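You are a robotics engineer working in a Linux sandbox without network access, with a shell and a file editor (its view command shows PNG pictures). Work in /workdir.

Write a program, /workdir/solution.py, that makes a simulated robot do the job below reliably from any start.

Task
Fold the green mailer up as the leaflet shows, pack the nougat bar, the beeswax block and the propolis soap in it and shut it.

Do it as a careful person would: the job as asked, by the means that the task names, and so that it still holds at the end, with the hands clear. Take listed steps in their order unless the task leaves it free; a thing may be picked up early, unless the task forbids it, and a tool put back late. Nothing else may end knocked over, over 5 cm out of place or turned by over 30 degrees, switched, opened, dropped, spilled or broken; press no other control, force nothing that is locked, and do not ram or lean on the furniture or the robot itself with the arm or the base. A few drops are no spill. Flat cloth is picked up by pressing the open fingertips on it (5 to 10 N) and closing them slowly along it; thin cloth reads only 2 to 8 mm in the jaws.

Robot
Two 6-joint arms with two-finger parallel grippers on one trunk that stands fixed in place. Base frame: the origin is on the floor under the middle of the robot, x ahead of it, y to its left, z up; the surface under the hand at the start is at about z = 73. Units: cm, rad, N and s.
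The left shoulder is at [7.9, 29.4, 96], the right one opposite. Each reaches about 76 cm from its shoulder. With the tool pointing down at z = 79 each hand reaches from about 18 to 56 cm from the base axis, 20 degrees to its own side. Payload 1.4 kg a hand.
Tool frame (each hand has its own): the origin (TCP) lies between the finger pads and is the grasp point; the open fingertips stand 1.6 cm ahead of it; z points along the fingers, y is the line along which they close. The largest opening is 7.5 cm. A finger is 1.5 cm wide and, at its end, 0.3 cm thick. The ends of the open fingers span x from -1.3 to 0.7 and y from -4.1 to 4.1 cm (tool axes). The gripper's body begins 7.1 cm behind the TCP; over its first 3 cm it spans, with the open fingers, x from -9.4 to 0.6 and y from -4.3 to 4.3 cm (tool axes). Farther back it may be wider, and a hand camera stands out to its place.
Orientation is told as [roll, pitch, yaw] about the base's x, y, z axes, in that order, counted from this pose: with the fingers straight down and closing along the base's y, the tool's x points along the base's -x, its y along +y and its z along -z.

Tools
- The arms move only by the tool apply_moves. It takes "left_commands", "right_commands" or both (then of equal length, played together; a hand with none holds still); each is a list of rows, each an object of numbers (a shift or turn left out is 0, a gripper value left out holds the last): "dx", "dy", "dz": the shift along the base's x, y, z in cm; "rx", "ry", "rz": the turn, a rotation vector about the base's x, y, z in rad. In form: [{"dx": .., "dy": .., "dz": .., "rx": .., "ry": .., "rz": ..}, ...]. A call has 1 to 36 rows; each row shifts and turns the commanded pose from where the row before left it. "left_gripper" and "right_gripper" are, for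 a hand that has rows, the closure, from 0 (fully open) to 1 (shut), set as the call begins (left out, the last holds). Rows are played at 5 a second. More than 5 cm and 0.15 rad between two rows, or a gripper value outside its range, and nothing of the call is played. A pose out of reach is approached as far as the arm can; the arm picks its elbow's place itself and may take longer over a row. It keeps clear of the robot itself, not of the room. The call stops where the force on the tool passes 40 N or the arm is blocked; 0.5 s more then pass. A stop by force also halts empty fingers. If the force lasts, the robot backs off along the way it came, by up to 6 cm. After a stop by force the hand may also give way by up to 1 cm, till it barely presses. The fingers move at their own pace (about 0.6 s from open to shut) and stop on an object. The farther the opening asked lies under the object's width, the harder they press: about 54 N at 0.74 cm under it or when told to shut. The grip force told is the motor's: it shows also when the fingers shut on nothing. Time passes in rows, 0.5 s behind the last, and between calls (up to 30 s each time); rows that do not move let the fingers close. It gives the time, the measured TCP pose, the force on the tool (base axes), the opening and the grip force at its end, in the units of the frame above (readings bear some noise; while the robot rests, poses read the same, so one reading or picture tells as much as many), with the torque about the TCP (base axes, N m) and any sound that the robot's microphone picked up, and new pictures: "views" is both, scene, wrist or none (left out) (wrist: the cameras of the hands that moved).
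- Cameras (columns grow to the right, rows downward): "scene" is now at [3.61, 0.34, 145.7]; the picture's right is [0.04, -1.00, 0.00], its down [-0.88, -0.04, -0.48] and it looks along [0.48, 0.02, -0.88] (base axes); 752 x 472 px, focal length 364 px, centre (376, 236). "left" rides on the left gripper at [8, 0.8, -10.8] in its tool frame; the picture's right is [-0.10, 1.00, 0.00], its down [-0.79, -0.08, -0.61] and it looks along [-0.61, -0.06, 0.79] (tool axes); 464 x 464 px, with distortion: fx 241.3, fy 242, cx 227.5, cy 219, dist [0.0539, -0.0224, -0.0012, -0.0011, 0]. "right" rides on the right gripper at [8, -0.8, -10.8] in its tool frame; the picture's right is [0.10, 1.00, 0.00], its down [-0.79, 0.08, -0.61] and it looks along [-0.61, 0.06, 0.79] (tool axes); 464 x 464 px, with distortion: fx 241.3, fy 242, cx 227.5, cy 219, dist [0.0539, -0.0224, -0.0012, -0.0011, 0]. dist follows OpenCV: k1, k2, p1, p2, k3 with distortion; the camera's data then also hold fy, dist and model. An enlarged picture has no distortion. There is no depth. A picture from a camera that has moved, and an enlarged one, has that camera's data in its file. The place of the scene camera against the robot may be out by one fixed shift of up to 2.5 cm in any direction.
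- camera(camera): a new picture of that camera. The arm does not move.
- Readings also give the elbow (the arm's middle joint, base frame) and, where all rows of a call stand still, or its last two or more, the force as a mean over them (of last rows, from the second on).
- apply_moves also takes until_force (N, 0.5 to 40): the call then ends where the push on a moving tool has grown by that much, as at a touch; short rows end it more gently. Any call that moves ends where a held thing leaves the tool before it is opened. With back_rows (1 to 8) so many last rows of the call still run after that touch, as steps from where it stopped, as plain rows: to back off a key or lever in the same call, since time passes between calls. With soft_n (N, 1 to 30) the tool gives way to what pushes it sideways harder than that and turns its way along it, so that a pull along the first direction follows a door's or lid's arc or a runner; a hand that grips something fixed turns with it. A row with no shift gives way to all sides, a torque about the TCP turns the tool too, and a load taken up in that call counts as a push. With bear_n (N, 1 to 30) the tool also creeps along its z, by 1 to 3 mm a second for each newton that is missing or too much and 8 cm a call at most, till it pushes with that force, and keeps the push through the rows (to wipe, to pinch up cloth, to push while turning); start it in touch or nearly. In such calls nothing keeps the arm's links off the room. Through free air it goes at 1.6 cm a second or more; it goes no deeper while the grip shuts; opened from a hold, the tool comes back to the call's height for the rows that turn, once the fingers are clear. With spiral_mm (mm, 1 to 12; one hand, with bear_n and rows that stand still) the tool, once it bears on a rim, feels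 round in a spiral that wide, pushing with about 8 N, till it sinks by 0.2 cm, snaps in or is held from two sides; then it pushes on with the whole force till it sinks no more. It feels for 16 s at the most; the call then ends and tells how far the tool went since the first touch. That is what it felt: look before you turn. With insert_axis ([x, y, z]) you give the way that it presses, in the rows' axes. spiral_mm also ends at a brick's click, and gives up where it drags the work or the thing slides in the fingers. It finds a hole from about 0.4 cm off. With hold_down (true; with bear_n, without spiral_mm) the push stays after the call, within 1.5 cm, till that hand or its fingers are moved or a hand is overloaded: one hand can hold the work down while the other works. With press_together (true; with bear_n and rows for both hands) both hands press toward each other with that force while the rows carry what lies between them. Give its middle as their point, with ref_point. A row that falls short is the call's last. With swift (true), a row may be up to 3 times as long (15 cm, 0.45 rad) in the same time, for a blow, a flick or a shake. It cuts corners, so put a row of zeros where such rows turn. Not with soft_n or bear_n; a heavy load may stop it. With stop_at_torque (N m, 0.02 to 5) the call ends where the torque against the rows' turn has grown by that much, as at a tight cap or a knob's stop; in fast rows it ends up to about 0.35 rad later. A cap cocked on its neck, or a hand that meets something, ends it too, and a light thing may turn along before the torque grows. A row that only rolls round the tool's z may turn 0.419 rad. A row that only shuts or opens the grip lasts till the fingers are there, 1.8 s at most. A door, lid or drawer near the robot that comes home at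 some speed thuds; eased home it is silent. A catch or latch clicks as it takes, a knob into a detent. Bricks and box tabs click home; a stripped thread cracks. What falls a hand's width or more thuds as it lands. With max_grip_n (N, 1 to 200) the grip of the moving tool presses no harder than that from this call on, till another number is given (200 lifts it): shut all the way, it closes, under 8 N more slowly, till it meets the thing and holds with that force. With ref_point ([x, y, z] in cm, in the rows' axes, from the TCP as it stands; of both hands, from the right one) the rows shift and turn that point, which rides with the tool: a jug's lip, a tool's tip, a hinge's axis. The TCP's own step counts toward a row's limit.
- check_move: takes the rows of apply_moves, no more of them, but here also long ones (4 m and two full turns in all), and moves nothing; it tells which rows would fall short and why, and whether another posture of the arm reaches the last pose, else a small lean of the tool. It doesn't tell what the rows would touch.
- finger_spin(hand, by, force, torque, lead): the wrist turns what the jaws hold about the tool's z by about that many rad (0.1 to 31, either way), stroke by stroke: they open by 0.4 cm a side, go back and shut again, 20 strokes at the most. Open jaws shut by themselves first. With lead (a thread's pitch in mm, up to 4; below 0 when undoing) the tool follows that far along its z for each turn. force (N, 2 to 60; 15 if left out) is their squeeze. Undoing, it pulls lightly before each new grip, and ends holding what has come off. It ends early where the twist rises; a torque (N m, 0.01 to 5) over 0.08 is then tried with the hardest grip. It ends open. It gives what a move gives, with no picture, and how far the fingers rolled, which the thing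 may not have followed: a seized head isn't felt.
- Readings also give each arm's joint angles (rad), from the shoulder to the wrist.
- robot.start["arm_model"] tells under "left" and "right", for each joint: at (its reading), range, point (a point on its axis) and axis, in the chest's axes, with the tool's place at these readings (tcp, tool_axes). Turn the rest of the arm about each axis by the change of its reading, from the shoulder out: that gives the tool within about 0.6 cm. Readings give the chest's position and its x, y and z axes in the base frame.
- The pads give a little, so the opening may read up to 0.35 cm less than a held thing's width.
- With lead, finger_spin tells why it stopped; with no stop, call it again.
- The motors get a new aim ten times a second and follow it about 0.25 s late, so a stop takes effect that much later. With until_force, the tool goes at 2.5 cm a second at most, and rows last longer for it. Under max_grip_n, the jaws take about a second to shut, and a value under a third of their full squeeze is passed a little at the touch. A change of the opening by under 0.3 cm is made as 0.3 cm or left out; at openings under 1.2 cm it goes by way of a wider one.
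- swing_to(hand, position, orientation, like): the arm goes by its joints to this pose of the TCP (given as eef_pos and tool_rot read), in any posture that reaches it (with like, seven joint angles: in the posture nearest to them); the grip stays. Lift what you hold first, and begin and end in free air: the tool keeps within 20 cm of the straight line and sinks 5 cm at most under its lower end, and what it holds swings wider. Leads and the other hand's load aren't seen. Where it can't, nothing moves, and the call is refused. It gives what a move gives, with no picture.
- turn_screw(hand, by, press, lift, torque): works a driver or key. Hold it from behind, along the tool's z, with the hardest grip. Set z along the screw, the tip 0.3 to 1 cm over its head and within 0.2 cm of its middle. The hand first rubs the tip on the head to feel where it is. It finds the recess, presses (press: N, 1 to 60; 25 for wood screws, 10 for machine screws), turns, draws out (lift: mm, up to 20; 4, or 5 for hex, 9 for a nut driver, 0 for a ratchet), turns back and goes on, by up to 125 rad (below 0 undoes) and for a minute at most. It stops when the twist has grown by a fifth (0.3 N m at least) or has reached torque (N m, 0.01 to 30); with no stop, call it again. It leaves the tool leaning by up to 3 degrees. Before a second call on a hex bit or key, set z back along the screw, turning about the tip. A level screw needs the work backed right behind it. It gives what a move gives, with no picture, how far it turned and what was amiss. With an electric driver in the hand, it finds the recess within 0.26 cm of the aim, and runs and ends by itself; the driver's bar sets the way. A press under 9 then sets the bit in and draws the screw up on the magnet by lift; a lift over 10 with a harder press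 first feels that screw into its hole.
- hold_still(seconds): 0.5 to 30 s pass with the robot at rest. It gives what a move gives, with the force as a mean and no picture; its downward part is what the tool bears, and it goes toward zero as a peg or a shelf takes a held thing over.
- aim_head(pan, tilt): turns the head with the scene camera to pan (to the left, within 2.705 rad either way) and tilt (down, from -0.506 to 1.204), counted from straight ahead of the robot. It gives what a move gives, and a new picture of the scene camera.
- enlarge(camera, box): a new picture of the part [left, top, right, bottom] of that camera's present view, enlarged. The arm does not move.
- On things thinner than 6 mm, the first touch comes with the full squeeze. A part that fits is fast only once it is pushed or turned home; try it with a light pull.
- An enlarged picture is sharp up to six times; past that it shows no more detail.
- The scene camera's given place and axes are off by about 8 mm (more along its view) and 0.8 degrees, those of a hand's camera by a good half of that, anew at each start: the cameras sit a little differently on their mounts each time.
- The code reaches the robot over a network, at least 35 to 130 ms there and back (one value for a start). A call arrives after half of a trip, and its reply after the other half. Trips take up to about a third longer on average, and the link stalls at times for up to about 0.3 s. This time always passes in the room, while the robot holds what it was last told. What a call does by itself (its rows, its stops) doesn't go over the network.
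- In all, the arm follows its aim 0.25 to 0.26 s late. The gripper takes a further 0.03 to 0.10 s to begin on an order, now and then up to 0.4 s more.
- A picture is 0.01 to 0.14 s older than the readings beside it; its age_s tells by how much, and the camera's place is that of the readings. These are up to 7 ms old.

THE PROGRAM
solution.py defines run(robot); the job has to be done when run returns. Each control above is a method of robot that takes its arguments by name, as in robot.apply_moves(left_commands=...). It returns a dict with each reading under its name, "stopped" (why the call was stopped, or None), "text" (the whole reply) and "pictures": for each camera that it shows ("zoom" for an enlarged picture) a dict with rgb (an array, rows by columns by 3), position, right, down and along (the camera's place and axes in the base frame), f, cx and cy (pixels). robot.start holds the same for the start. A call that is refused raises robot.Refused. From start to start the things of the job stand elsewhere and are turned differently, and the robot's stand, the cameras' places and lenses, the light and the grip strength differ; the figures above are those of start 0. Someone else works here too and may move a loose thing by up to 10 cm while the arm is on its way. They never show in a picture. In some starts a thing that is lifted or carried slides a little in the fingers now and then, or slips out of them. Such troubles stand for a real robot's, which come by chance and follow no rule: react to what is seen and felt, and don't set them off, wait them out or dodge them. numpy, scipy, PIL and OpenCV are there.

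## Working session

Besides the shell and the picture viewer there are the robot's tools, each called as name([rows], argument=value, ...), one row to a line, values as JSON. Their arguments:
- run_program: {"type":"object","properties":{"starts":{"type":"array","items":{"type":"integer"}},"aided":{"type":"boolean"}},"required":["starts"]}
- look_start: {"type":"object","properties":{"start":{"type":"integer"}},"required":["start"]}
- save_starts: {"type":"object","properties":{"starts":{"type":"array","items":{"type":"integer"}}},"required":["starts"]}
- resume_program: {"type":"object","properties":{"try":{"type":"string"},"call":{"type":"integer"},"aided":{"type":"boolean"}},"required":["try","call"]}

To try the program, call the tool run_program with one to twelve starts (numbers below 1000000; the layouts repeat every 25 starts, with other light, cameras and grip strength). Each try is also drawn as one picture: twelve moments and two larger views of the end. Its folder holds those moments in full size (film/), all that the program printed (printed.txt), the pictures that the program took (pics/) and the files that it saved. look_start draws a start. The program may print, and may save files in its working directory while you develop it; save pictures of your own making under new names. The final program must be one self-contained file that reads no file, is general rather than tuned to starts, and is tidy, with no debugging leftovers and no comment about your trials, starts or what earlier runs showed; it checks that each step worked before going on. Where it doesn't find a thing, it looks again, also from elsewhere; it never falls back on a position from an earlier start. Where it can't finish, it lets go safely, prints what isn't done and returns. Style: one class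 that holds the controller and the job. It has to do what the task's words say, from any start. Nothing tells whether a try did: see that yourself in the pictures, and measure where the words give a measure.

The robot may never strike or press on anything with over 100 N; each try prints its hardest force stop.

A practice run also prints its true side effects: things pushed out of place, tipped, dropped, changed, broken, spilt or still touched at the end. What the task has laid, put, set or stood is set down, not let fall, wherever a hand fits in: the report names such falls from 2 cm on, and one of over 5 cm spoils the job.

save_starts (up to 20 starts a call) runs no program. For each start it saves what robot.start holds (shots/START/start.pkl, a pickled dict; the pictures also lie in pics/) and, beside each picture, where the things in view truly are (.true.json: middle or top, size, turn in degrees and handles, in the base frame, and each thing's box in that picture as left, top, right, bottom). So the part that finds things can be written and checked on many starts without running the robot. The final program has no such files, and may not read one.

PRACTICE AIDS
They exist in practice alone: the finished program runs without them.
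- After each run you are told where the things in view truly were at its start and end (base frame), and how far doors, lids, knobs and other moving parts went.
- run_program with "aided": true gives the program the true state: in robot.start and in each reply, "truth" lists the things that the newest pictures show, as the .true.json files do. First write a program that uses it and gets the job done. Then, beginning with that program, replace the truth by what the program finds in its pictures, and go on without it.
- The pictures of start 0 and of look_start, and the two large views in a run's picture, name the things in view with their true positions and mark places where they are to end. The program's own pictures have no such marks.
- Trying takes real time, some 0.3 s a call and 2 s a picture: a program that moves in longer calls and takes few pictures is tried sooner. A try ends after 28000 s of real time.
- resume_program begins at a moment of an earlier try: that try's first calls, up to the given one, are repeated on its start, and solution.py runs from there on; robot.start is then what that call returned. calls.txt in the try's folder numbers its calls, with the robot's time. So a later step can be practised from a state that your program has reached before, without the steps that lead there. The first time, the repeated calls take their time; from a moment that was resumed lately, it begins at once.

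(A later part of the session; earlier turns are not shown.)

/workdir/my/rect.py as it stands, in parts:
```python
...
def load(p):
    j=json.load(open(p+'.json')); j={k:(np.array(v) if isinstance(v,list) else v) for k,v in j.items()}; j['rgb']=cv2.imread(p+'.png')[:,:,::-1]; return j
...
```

View /workdir/my/m.png

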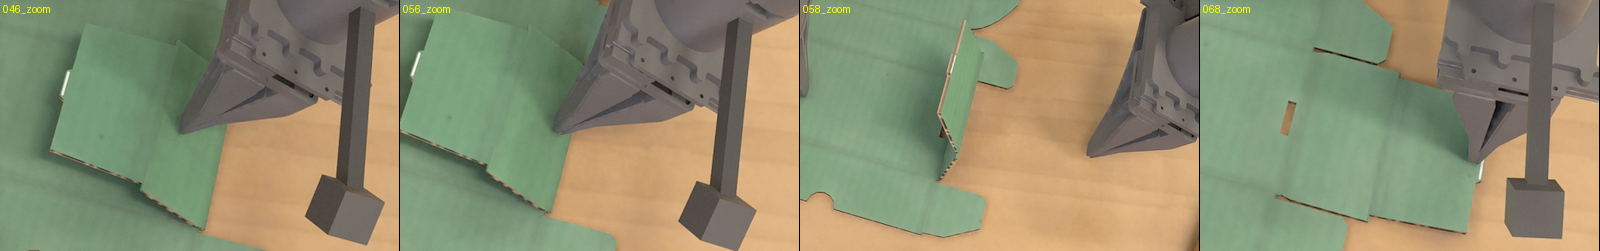

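```bash
cd /workdir; ls; ls my runs; cat my/lib0.py
```

```text
my
pics
runs
shots
solution.py
start0
my:
blank.png
e1.py
e2.py
e3.py
e4.py
e5.py
geo.py
leaf.png
lib0.py
m.png
mont.py
mont0.png
mont1.png
mont2.png
rect.png
rect.py

runs:
003_start0
004_start10
005_start10
006_start10
007_start10
008_start10
009_start10
010_start10
011_start10
012_start10
013_start10
014_start10
015_start10
016_start10
017_start10
018_start10
import numpy as np, json, time
from scipy.spatial.transform import Rotation as Rot
R0=np.diag([-1.,1,-1])
def rpy(r,p,y): return Rot.from_euler('xyz',[r,p,y]).as_matrix()@R0
def rv(R): return Rot.from_matrix(R).as_rotvec()
def ex(v): return Rot.from_rotvec(v).as_matrix()
def Rz(a): return ex([0,0,a])
D=np.pi/180
H=('left','right')
def P_(*a):
    with open('log.txt','a') as f: print(' '.join(map(str,a)).replace(', ',','),file=f)
class B:
    def __init__(s,robot):
        s.rb=robot; s.r=robot.start; s.tr={}
        s.note(s.r)
        s.cmd={h:s.pose(h) for h in H}
    def note(s,r):
        for t in r.get('truth') or []: s.tr[t['name'].replace('green mailer ','')]=t
        if 'left_eef_pos' in r: s.r=r
        return r
    def pose(s,h): return np.array(s.r[h+'_eef_pos'],float), rpy(*s.r[h+'_tool_rot'])
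    def go(s,v=3.0,w=0.13,n=None,tag='',**kw):
        paths={h:kw.pop(h) for h in H if h in kw}
        paths={h:(p if isinstance(p,list) else [p]) for h,p in paths.items()}
        K=max(len(p) for p in paths.values())
        rows={h:[] for h in paths}; cur=dict(s.cmd)
        for k in range(K):
            d={}
            for h,p in paths.items():
                P,R=p[min(k,len(p)-1)]
                P=cur[h][0] if P is None else np.array(P,float); R=cur[h][1] if R is None else R
                d[h]=(P-cur[h][0],rv(R@cur[h][1].T)); cur[h]=(P,R)
            m=n or max(1,int(np.ceil(max(max(np.linalg.norm(a)/v,np.linalg.norm(b)/w) for a,b in d.values())-1e-6)))
            for h,(a,b) in d.items():
                rows[h]+=[dict(zip(('dx','dy','dz','rx','ry','rz'),map(float,np.r_[a,b]/m)))]*m
        N=len(next(iter(rows.values()))); views=kw.pop('views',None)
        for i in range(0,N,36):
            a=dict(kw)
            if views and i+36>=N: a['views']=views
            r=s.note(s.rb.apply_moves(**{h+'_commands':rows[h][i:i+36] for h in rows},**a))
            if r['stopped']: break
        for h in paths: s.cmd[h]=s.pose(h) if r['stopped'] else cur[h]
        if tag or r["stopped"] or "short" in r["text"]: s.log(tag,paths,r)
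        return r
    def log(s,tag,hs,r):
        o=f"[{r.get('t')}] {tag} "
        M=getattr(s,'M',np.eye(3))
        for h in hs:
            P,R=s.pose(h)
            o+=f"{h[0]}: {np.round(s.tip(h) if hasattr(s,'M') else P,2).tolist()} e{np.round(M.T@(P-s.cmd[h][0]),2).tolist()} F{np.round(M.T@s.r[h+'_contact_force']).astype(int).tolist()} "
        if r['stopped']: o+=' STOP '+str(r['stopped'])
        for k in r:
            if k not in s.rb.start and 'allow a turn' not in k and 'mean' not in k and k!='truth': o+=f' <{k}={r[k]}>'
        P_(o, s.ang())
    def ang(s):
        ab=lambda n:''.join(w[0] for w in n.split()) if n!='lid' else 'lid'
        m=s.tr.get('green mailer')
        return ((f"| M{np.round(s.M.T@(m['centre']-s.o),1).tolist()} {m['yaw']-s.yaw/D:.0f} t{m['tilt']} " if m and hasattr(s,'M') else ''))+' '.join(f"{ab(n)}={t['now']:.0f}" for n,t in sorted(s.tr.items()) if 'now' in t and abs(t['now'])>0.9)
    def zoom(s,P,half=8,cam='scene'):
        c=s.rb.start['pictures'].get('scene') if not hasattr(s,'sc') else s.sc
        d=np.array(P)-c['position']; z=d@c['along']; x=c['cx']+c['f']*(d@c['right'])/z; y=c['cy']+c['f']*(d@c['down'])/z; h=half*c['f']/z
        return s.note(s.rb.enlarge(camera='scene',box=[max(0,int(x-h*1.59)),max(0,int(y-h)),min(752,int(x+h*1.59)),min(472,int(y+h))]))

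    def frame(s):
        m=s.tr['green mailer']; s.yaw=m['yaw']*D; s.M=Rz(s.yaw); s.o=np.r_[m['centre'][:2],73.0]
    def W(s,u,v,z): return s.o+s.M@np.array([u,v,z],float)
    def T(s,tip,R):
        "TCP pose from tip in mailer frame, R in base frame"
        return s.W(*tip)-1.6*R[:,2],R
    def tip(s,h):
        P,R=s.pose(h); return s.M.T@(P+1.6*R[:,2]-s.o)
    def O(s,z,x):
        "orientation from finger direction z and camera side x, both in mailer frame"
        z=np.array(z,float); z/=np.linalg.norm(z); x=np.array(x,float); x-=z*(x@z); x/=np.linalg.norm(x)
        return s.M@np.array([x,np.cross(z,x),z]).T
def sn(a): return np.sin(a*D)
def cs(a): return np.cos(a*D)
def brief(b,h,name):
    P,R=b.pose(h); e=b.M.T@(P-b.cmd[h][0]); t=b.tip(h)
    return f"({t[0]:.2f},{t[2]:.2f}|{e[0]:.1f},{e[2]:.2f}|{b.tr[name]['now']:.0f})"
```

View /workdir/start0/pics/000_scene.png

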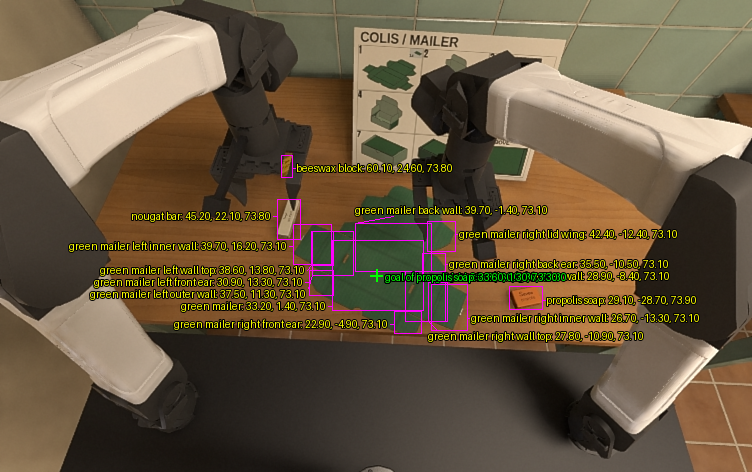

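View /workdir/my/rect.png

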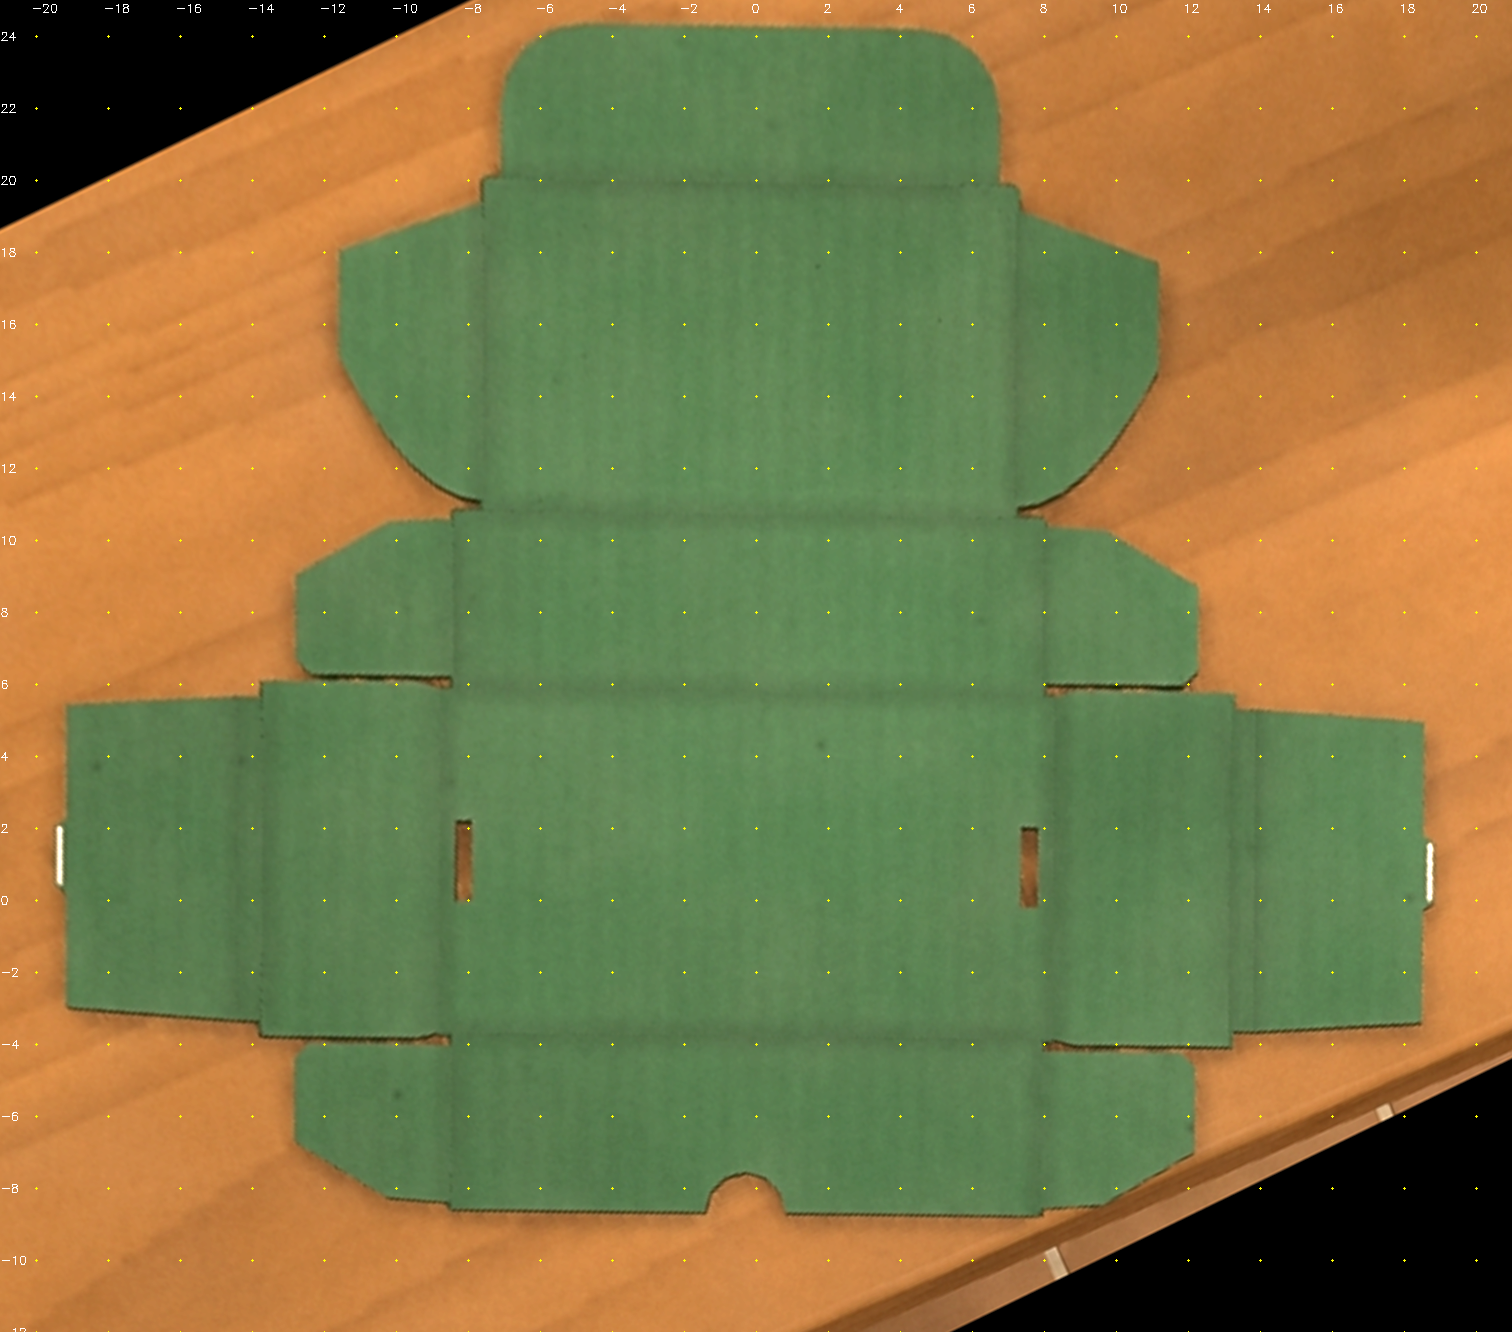

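View /workdir/my/leaf.png

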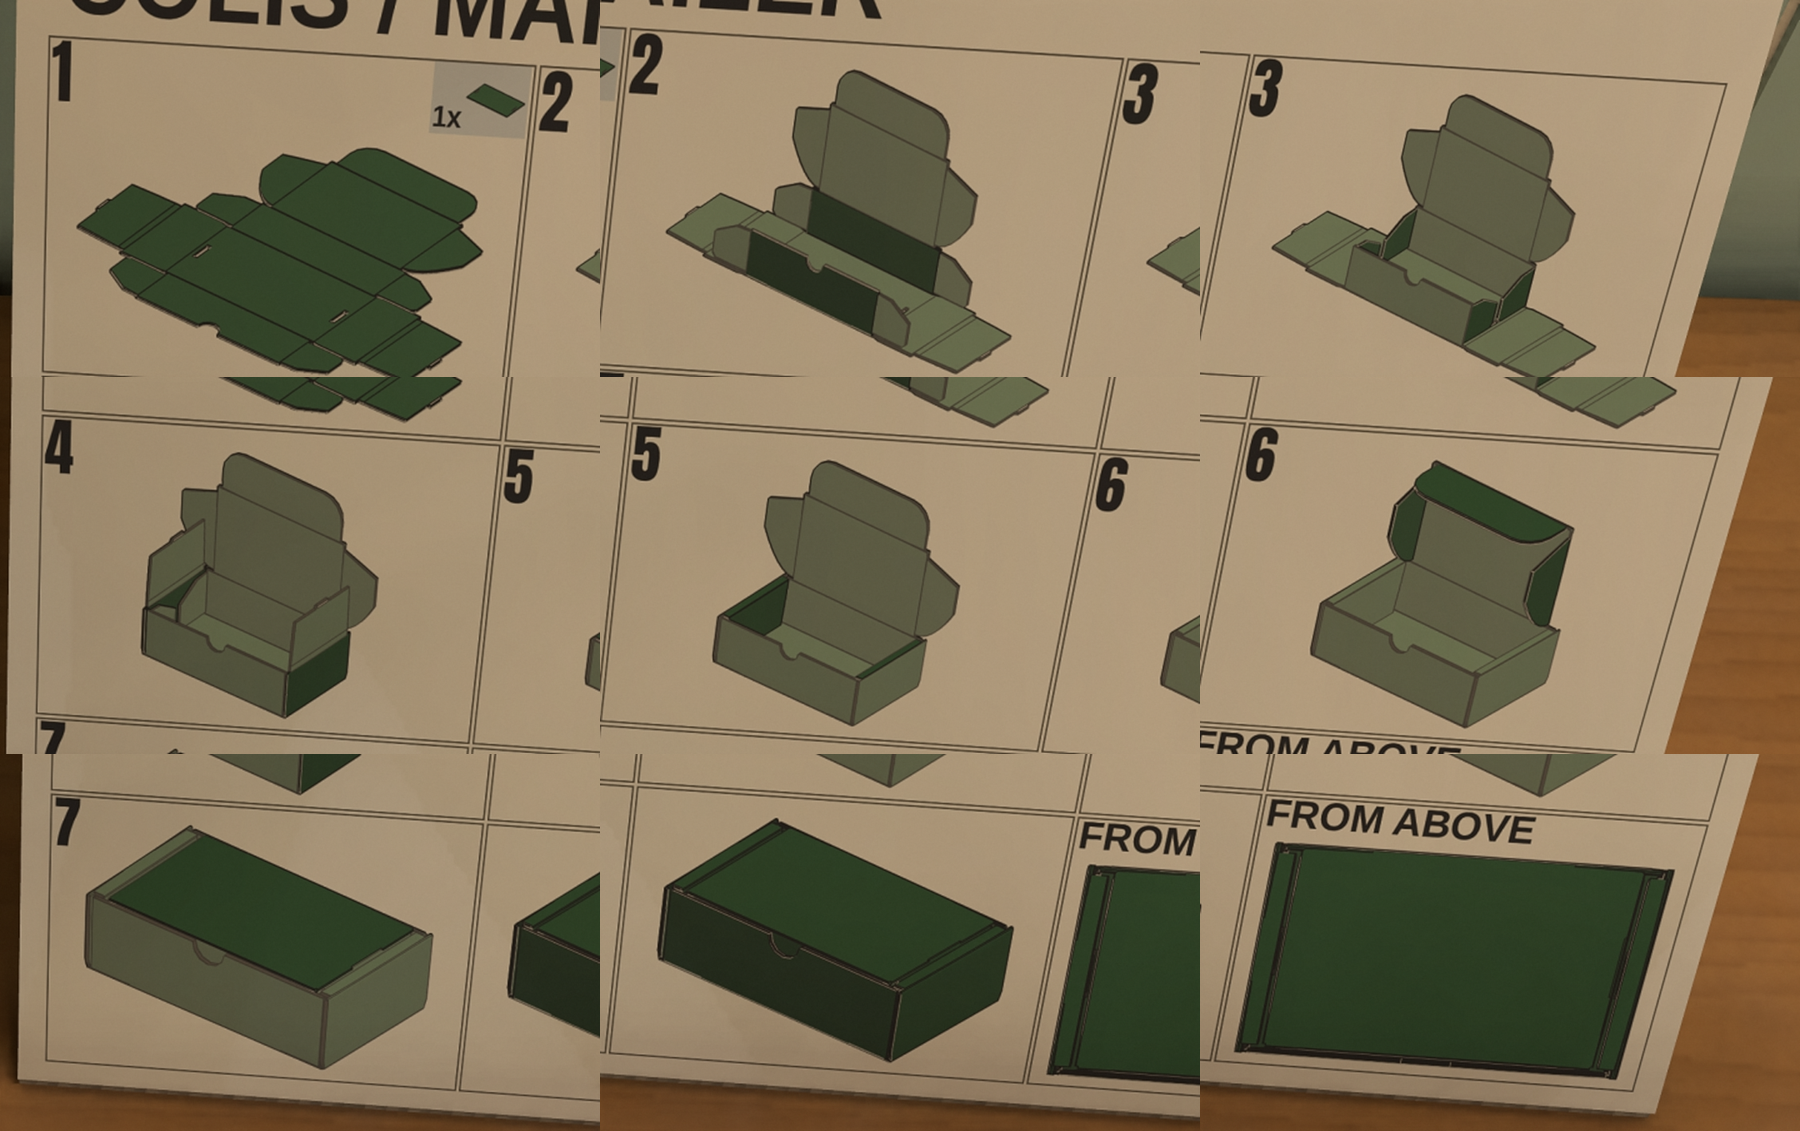

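```bash
cd /workdir; cat my/e5.py; cat my/mont.py; python -c "
import pickle,json
d=pickle.load(open('shots/10/start.pkl','rb'))
print(d.keys())
print(json.dumps(d['arm_model'])[:3000])
"; ls shots/10 shots/10/pics; cat shots/10/pics/*scene.true.json | head -c 3000
```

```text
def run(robot):
    b=B(robot); b.yaw=-98*D; b.M=Rz(b.yaw); b.o=np.array([41.4,-1.3,73]); b.sc=dict(b.rb.camera(camera='scene')['pictures']['scene'])
    b.cmd['left']=(b.cmd['left'][0]-[0,0,0.7],b.cmd['left'][1])
    A=lambda: [b.tr['right '+n]['now'] for n in ('outer wall','wall top','inner wall')]
    RR=b.O([-sn(30),0,-cs(30)],[0,-1,0])
    def arc(a,r): return b.T([8.3+r*cs(a),0,0.0+r*sn(a)],RR)
    b.go(left=b.T([-7,0,2],b.cmd['left'][1]));b.go(left=b.T([-7,0,-0.7],b.cmd['left'][1]))
    b.zoom(b.W(8,0,2),10)
    for a in (150,165,178,190):
        b.go(right=[b.T([14,0,1.5],RR)]+[arc(x,4) for x in np.linspace(45,a,8)],v=1.5,tag='f'); h=A()
        if a in (150,190): b.zoom(b.W(6,0,2),7)
        b.go(right=[arc(x,4) for x in np.linspace(a,40,5)]+[b.T([16,0,2],RR)],v=2); P_(h,'->',A())
    b.zoom(b.W(8,0,2),10)
    RV=b.O([0,0,-1],[0,-1,0])
    b.go(right=[b.T([16,0,14],RV),b.T([3,0,14],RV),b.T([3,0,8],RV)],tag='behind')
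    for a in (60,30,5):
        b.go(right=[b.T([8.3+7*cs(x),0,7*sn(x)+0.3],RV) for x in np.linspace(110,a,6)],v=1.5,tag='back'); h=A()
        if a==5: b.zoom(b.W(10,0,2),7)
        b.go(right=[b.T([8.3+7*cs(x),0,7*sn(x)+0.3],RV) for x in np.linspace(a,125,6)],v=2); P_(h,'->',A())
import sys,glob,numpy as np
from PIL import Image, ImageDraw
# usage: mont.py cols width gamma files...
cols,w,g=int(sys.argv[1]),int(sys.argv[2]),float(sys.argv[3]); fs=sys.argv[4:]
ims=[Image.open(f).convert('RGB') for f in fs]
h=int(w*min(i.height/i.width for i in ims))
M=Image.new('RGB',(cols*w,h*((len(ims)+cols-1)//cols)))
for k,(f,i) in enumerate(zip(fs,ims)):
    s=min(w/i.width,h/i.height); i=i.resize((int(i.width*s),int(i.height*s)),Image.LANCZOS)
    i=Image.fromarray((255*(np.asarray(i)/255.)**g).astype(np.uint8))
    ImageDraw.Draw(i).text((3,3),f.split('/')[-1][:-4],fill=(255,255,0))
    M.paste(i,((k%cols)*w,(k//cols)*h))
M.save('/workdir/my/m.png')
dict_keys(['stopped', 'text', 't', 'left_eef_pos', 'left_tool_rot', 'left_contact_force', 'left_wrist_torque', 'left_width', 'left_grasp_force', 'left_joint angles', 'left_elbow', 'right_eef_pos', 'right_tool_rot', 'right_contact_force', 'right_wrist_torque', 'right_width', 'right_grasp_force', 'right_joint angles', 'right_elbow', 'chest position', 'chest axes', 'head pan, tilt', 'pictures', 'arm_model'])
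{"left": {"at": [0.28397, 0.23562, 0.0, 1.5591, 1.34652, 1.57324, 0.28205], "range": [[-2.58309, 3.01942], [-1.53589, 2.05949], [0.0, 0.0], [0.03491, 3.05433], [-1.53589, 1.53589], [0.03491, 3.10669], [-2.05949, 2.05949]], "point": [[6.0, 30.0, -4.09], [7.92, 29.44, 0.0], [7.92, 29.44, 0.0], [13.83, 27.71, 25.67], [38.04, 20.64, 26.08], [41.84, 19.54, 18.69], [38.05, 20.65, 15.15]], "axis": [[0.0, 0.0, -1.0], [0.2802, 0.9599, 0.0], [0.0, 0.0, 0.0], [0.2802, 0.9599, 0.0], [0.2802, 0.9599, 0.0], [0.96, -0.2802, 0.0005], [-0.0012, -0.0023, 1.0]], "slides": [false, false, false, false, false, false, false], "tcp": [33.67, 20.69, 2.05], "tool_axes": [[-1.0, 0.002, -0.0012], [0.002, 1.0, 0.0023], [0.0012, 0.0023, -1.0]]}, "right": {"at": [0.75259, 0.26442, 0.0, 1.51215, 1.36066, 1.57289, 0.74962], "range": [[-2.58309, 3.01942], [-1.53589, 2.05949], [0.0, 0.0], [0.03491, 3.05433], [-1.53589, 1.53589], [0.03491, 3.10669], [-2.05949, 2.05949]], "point": [[6.0, -30.0, -4.09], [7.46, -28.63, 0.0], [7.46, -28.63, 0.0], [12.49, -23.92, 25.48], [30.89, -6.68, 26.35], [33.8, -3.96, 18.97], [30.94, -6.66, 15.42]], "axis": [[0.0, 0.0, 1.0], [-0.6835, 0.7299, 0.0], [0.0, 0.0, 0.0], [-0.6835, 0.7299, 0.0], [-0.6835, 0.7299, 0.0], [-0.7299, -0.6835, -0.0045], [0.0048, 0.0015, -1.0]], "slides": [false, false, false, false, false, false, false], "tcp": [26.6, -6.65, 2.3], "tool_axes": [[-1.0, -0.0029, -0.0048], [-0.003, 1.0, 0.0015], [0.0048, 0.0015, -1.0]]}}
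shots/10:
pics
start.pkl

shots/10/pics:
000_left.json
000_left.png
000_left.true.json
000_right.json
000_right.png
000_right.true.json
000_scene.json
000_scene.png
000_scene.true.json
{"time_s": 0.0, "things": [{"name": "green mailer", "centre": [41.4, -1.3, 73.1], "size": [16.6, 9.3, 0.3], "yaw": -98.0, "tilt": 0, "foot_top_z": [73.0, 73.3], "box": [363, 236, 434, 283]}, {"name": "nougat bar", "centre": [40.6, 29.1, 73.8], "size": [9.5, 2.7, 1.7], "yaw": -138.0, "tilt": 0, "foot_top_z": [73.0, 74.7], "box": [270, 230, 295, 263]}, {"name": "green mailer inside", "top": [41.8, -1.3, 73.3], "size": [12.2, 6.6], "yaw": -98.0}, {"name": "beeswax block", "centre": [58.7, 29.0, 73.8], "size": [5.6, 3.4, 1.7], "yaw": -22.0, "tilt": 0, "foot_top_z": [73.0, 74.7], "box": [290, 182, 305, 202]}, {"name": "propolis soap", "centre": [34.1, -27.5, 73.9], "size": [5.4, 3.6, 1.8], "yaw": 160.0, "tilt": 0, "foot_top_z": [73.0, 74.8], "box": [496, 284, 519, 312]}, {"name": "green mailer right front ear", "centre": [33.2, -10.2, 73.1], "handles": [[33.4, -11.7, 73.1]], "moves": "turns", "axis": [-0.99, 0.14, 0.0], "pivot": [33.2, -8.2, 73.1], "now": -0.0, "shut_open": [90.0, 0.0], "box": [424, 284, 444, 302]}, {"name": "green mailer front wall", "centre": [34.4, -0.3, 73.1], "moves": "turns", "axis": [0.14, 0.99, 0.0], "pivot": [36.8, -0.6, 73.1], "now": 0.0, "shut_open": [90.0, 0.0], "box": [358, 267, 427, 301]}, {"name": "green mailer left front ear", "centre": [35.9, 9.6, 73.1], "handles": [[36.5, 11.0, 73.1]], "moves": "turns", "axis": [0.99, -0.14, 0.0], "pivot": [35.4, 7.6, 73.1], "now": -0.0, "shut_open": [90.0, 0.0], "box": [345, 264, 364, 283]}, {"name": "green mailer left inner wall", "centre": [43.6, 14.7, 73.1], "handles": [[43.8, 16.3, 73.1]], "moves": "turns", "axis": [0.99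, -0.14, 0.0], "pivot": [43.3, 12.4, 73.1], "now": 0.0, "shut_open": [90.0, 0.0], "box": [326, 229, 353, 260]}, {"name": "green mailer left wall top", "centre": [43.2, 12.1, 73.1], "moves": "turns", "axis": [0.99, -0.14, 0.0], "pivot": [43.2, 11.8, 73.1], "now": -0.0, "shut_open": [90.0, 0.0], "box": [343, 232, 355, 261]}, {"name": "green mailer right outer wall", "centre": [39.9, -11.9, 73.1], "moves": "turns", "axis": [-0.99, 0.14, 0.0], "pivot": [40.2, -9.5, 73.1], "now": -0.0, "shut_open": [90.0, 0.0], "box": [429, 253, 451, 288]}, {"name": "green mailer left outer wall", "centre": [42.9, 9.4, 73.1], "moves": "turns", "axis": [0.99, -0.14, 0.0], "pivot": [42.5, 7.0, 73.1], "now": -0.0, "shut_open": [90.0, 0.0], "box": [345, 231, 373, 267]}, {"name": "green mailer right wall top", "centre": [39.5, -14.6, 73.1], "moves": "turns", "axis": [-0.99, 0.14, 0.0], "pivot": [39.6, -14.3, 73.1], "now": -0.0, "shut_open": [90.0, 0.0], "box": [448, 273, 452, 288]}, {"name": "green mailer right inner wall", "centre": [39.2, -17.2, 73.1], "handles": [[39.0, -18.8, 73.1]], "moves": "turns", "axis": [-0.99, 0.14, 0.0], "pivot": [39.5, -14.9, 73.1], "now": 0.0, "shut_open": [90.0, 0.0], "box": [451, 260, 474, 291]}, {"name": "green mailer left back ear", "centre": [49.6, 7.7, 73.1], "handles": [[49.4, 9.2, 73.1]], "moves": "turns", "axis": [0.99, -0.14, 0.0], "pivot": [49.5, 5
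```

```bash
cd /workdir; cat > my/top.py <<'E'
import pickle,json,numpy as np,cv2
S=3.0; xs=(85,5); ys=(60,-60)
tiles=[]
for s in range(25):
    d=pickle.load(open(f'shots/{s}/start.pkl','rb')); c=d['pictures']['scene']
    X,Y=np.meshgrid(np.arange(xs[0],xs[1],-1/S),np.arange(ys[0],ys[1],-1/S),indexing='ij')
    P=np.dstack([X,Y,np.full_like(X,73)])-c['position']
    z=P@c['along']; u=c['cx']+c['f']*(P@c['right'])/z; v=c['cy']+c['f']*(P@c['down'])/z
    im=cv2.remap(np.ascontiguousarray(c['rgb']),u.astype('f4'),v.astype('f4'),cv2.INTER_LINEAR)
    im=(255*(im/255.)**0.7).astype('u1')
    for x in range(10,90,10):
        for y in range(-50,60,10): cv2.circle(im,(int((ys[0]-y)*S),int((xs[0]-x)*S)),1,(255,255,0) if x!=40 else (255,0,0),-1)
    cv2.putText(im,str(s),(3,15),0,0.6,(255,255,255),2)
    tiles.append(im)
M=np.vstack([np.hstack(tiles[i*5:i*5+5]) for i in range(5)])
cv2.imwrite('my/m.png',M[...,::-1])
E
python my/top.py
```

```text
(no output)
```

View /workdir/my/m.png

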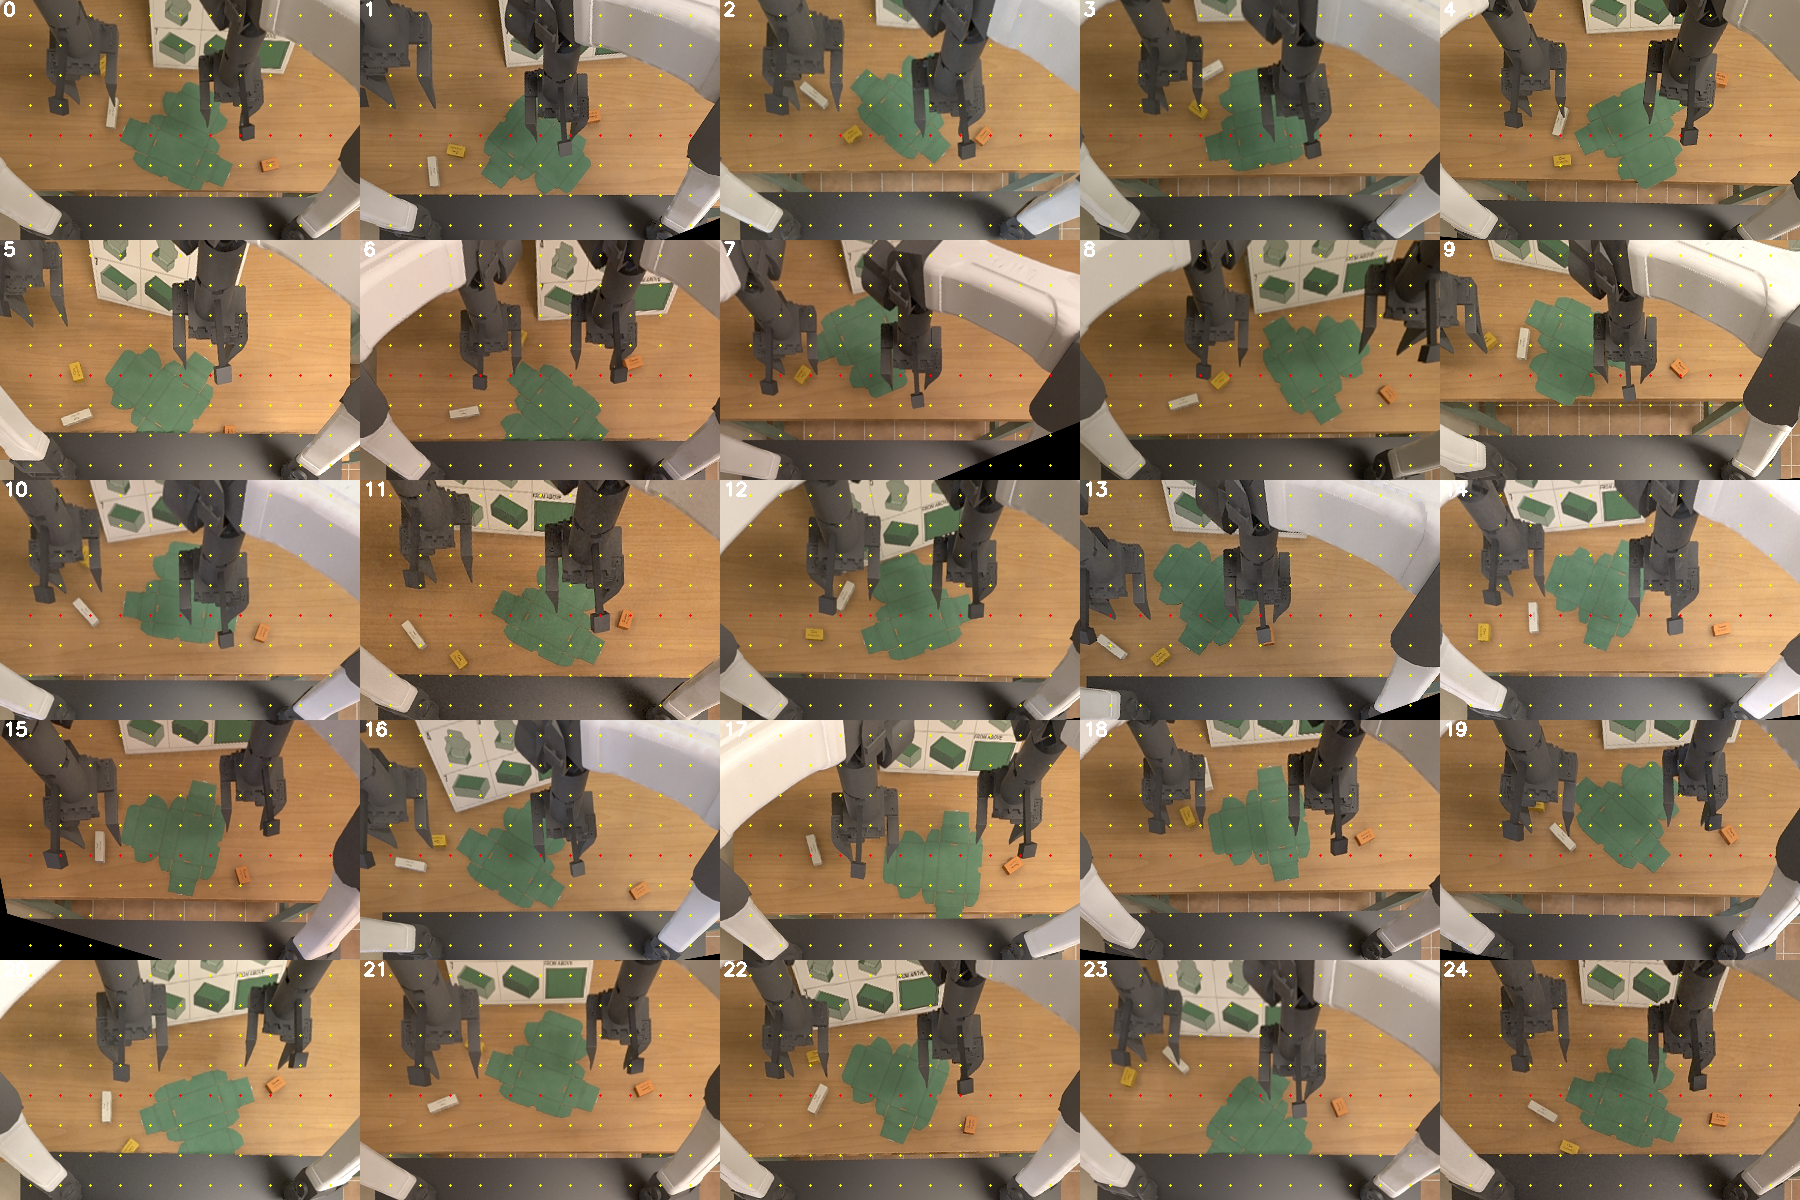

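```bash
cd /workdir
cat > my/ik.py <<'E'
import numpy as np,pickle
from scipy.spatial.transform import Rotation as Rot
_d=pickle.load(open('/workdir/shots/10/start.pkl','rb')); AM=_d['arm_model']; CH=np.array(_d['chest position'])
J=[0,1,3,4,5,6]
def fk(h,q,full=False):
    m=AM[h]; R=np.eye(3); t=np.zeros(3); pts=[];ax=[]
    for k,j in enumerate(J):
        p=R@m['point'][j]+t; a=R@m['axis'][j]; pts.append(p+CH); ax.append(a)
        Q=Rot.from_rotvec(a*(q[k]-m['at'][j])).as_matrix(); R=Q@R; t=Q@(t-p)+p
    P=R@m['tcp']+t+CH; T=R@np.array(m['tool_axes']).T
    return (P,T,np.array(pts),np.array(ax))
def ik(h,P,R,q=None):
    m=AM[h]; lo,hi=np.array(m['range'])[J].T; q=np.array(m['at'])[J] if q is None else q.copy()
    for i in range(60):
        p,T,pts,ax=fk(h,q); e=np.r_[P-p,20*Rot.from_matrix(R@T.T).as_rotvec()]
        if np.linalg.norm(e)<0.02: break
        A=np.vstack([np.cross(ax,p-pts).T,20*ax.T]); dq=np.linalg.solve(A.T@A+1.0*np.eye(6),A.T@e)
        q=np.clip(q+dq*min(1,0.4/abs(dq).max()),lo,hi)
    return q,np.linalg.norm(e),np.minimum(q-lo,hi-q)
def ori(du,dv,cam):
    z=-np.array([np.tan(np.radians(du)),np.tan(np.radians(dv)),1]); z/=np.linalg.norm(z)
    x=np.array([np.cos(np.radians(cam)),np.sin(np.radians(cam)),0]); x-=z*(x@z); x/=np.linalg.norm(x)
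    return np.array([x,np.cross(z,x),z]).T
MA=Rot.from_rotvec([0,0,-np.pi/2]).as_matrix()
def reach(h,cx,tip,du,dv,cam):
    R=MA@ori(du,dv,cam); P=np.array([cx,0,73])+MA@tip-1.6*R[:,2]
    q,e,mg=ik(h,P,R); return e<0.1,np.degrees(mg.min()),int(mg.argmin())
if __name__=='__main__':
    # largest x reachable for the right hand
    for cam in(-90,0,-135):
      print('cam',cam)
      for u in (0,8,12,19):
        o=f'u={u:2d} '
        for du,dv in((0,0),(0,-20),(0,15),(0,30),(20,0),(35,0),(50,0),(65,0),(35,20),(50,30),(35,-25)):
            xs=[x for x in range(22,72,2) if reach('right',x,np.array([u,0,1.]),du,dv,cam)[0]]
            o+=f'({du},{dv}):{xs[0] if xs else "-"}-{xs[-1] if xs else ""} '
        print(o)
E
time python my/ik.py
```

```text
cam -90
u= 0 (0,0):22-46 (0,-20):22-54 (0,15):22-38 (0,30):22-32 (20,0):22-50 (35,0):22-52 (50,0):22-54 (65,0):22-56 (35,20):22-44 (50,30):22-44 (35,-25):22-62 
u= 8 (0,0):22-50 (0,-20):22-58 (0,15):22-42 (0,30):22-36 (20,0):22-52 (35,0):22-54 (50,0):22-54 (65,0):22-56 (35,20):22-46 (50,30):22-44 (35,-25):22-64 
u=12 (0,0):22-52 (0,-20):22-60 (0,15):22-44 (0,30):22-38 (20,0):22-54 (35,0):22-54 (50,0):22-54 (65,0):22-54 (35,20):22-46 (50,30):22-44 (35,-25):22-64 
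u=19 (0,0):22-54 (0,-20):22-62 (0,15):22-46 (0,30):22-40 (20,0):22-54 (35,0):22-54 (50,0):22-54 (65,0):22-52 (35,20):22-46 (50,30):22-42 (35,-25):24-64 
cam 0
u= 0 (0,0):22-46 (0,-20):22-56 (0,15):22-40 (0,30):22-32 (20,0):22-52 (35,0):22-56 (50,0):22-58 (65,0):22-60 (35,20):22-48 (50,30):22-46 (35,-25):22-66 
u= 8 (0,0):22-52 (0,-20):22-60 (0,15):22-44 (0,30):22-36 (20,0):22-56 (35,0):22-58 (50,0):22-60 (65,0):22-60 (35,20):22-50 (50,30):22-48 (35,-25):22-68 
u=12 (0,0):22-54 (0,-20):22-62 (0,15):22-46 (0,30):22-38 (20,0):22-58 (35,0):22-58 (50,0):22-60 (65,0):22-60 (35,20):22-50 (50,30):22-48 (35,-25):24-68 
u=19 (0,0):22-56 (0,-20):22-66 (0,15):22-50 (0,30):22-42 (20,0):22-58 (35,0):22-58 (50,0):22-58 (65,0):24-58 (35,20):22-50 (50,30):22-46 (35,-25):28-70 
cam -135
u= 0 (0,0):22-48 (0,-20):22-58 (0,15):22-42 (0,30):22-34 (20,0):22-52 (35,0):22-54 (50,0):22-56 (65,0):22-56 (35,20):22-46 (50,30):22-46 (35,-25):22-64 
u= 8 (0,0):22-52 (0,-20):22-62 (0,15):22-46 (0,30):22-38 (20,0):22-54 (35,0):22-56 (50,0):22-56 (65,0):22-56 (35,20):22-48 (50,30):22-46 (35,-25):22-64 
u=12 (0,0):22-54 (0,-20):22-62 (0,15):22-46 (0,30):22-40 (20,0):22-56 (35,0):22-56 (50,0):22-56 (65,0):22-54 (35,20):22-48 (50,30):22-46 (35,-25):24-66 
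u=19 (0,0):22-54 (0,-20):22-64 (0,15):22-48 (0,30):22-40 (20,0):22-56 (35,0):22-56 (50,0):22-54 (65,0):22-52 (35,20):22-48 (50,30):22-44 (35,-25):22-64 
real	0m15.867s
user	0m15.837s
sys	0m0.092s
```

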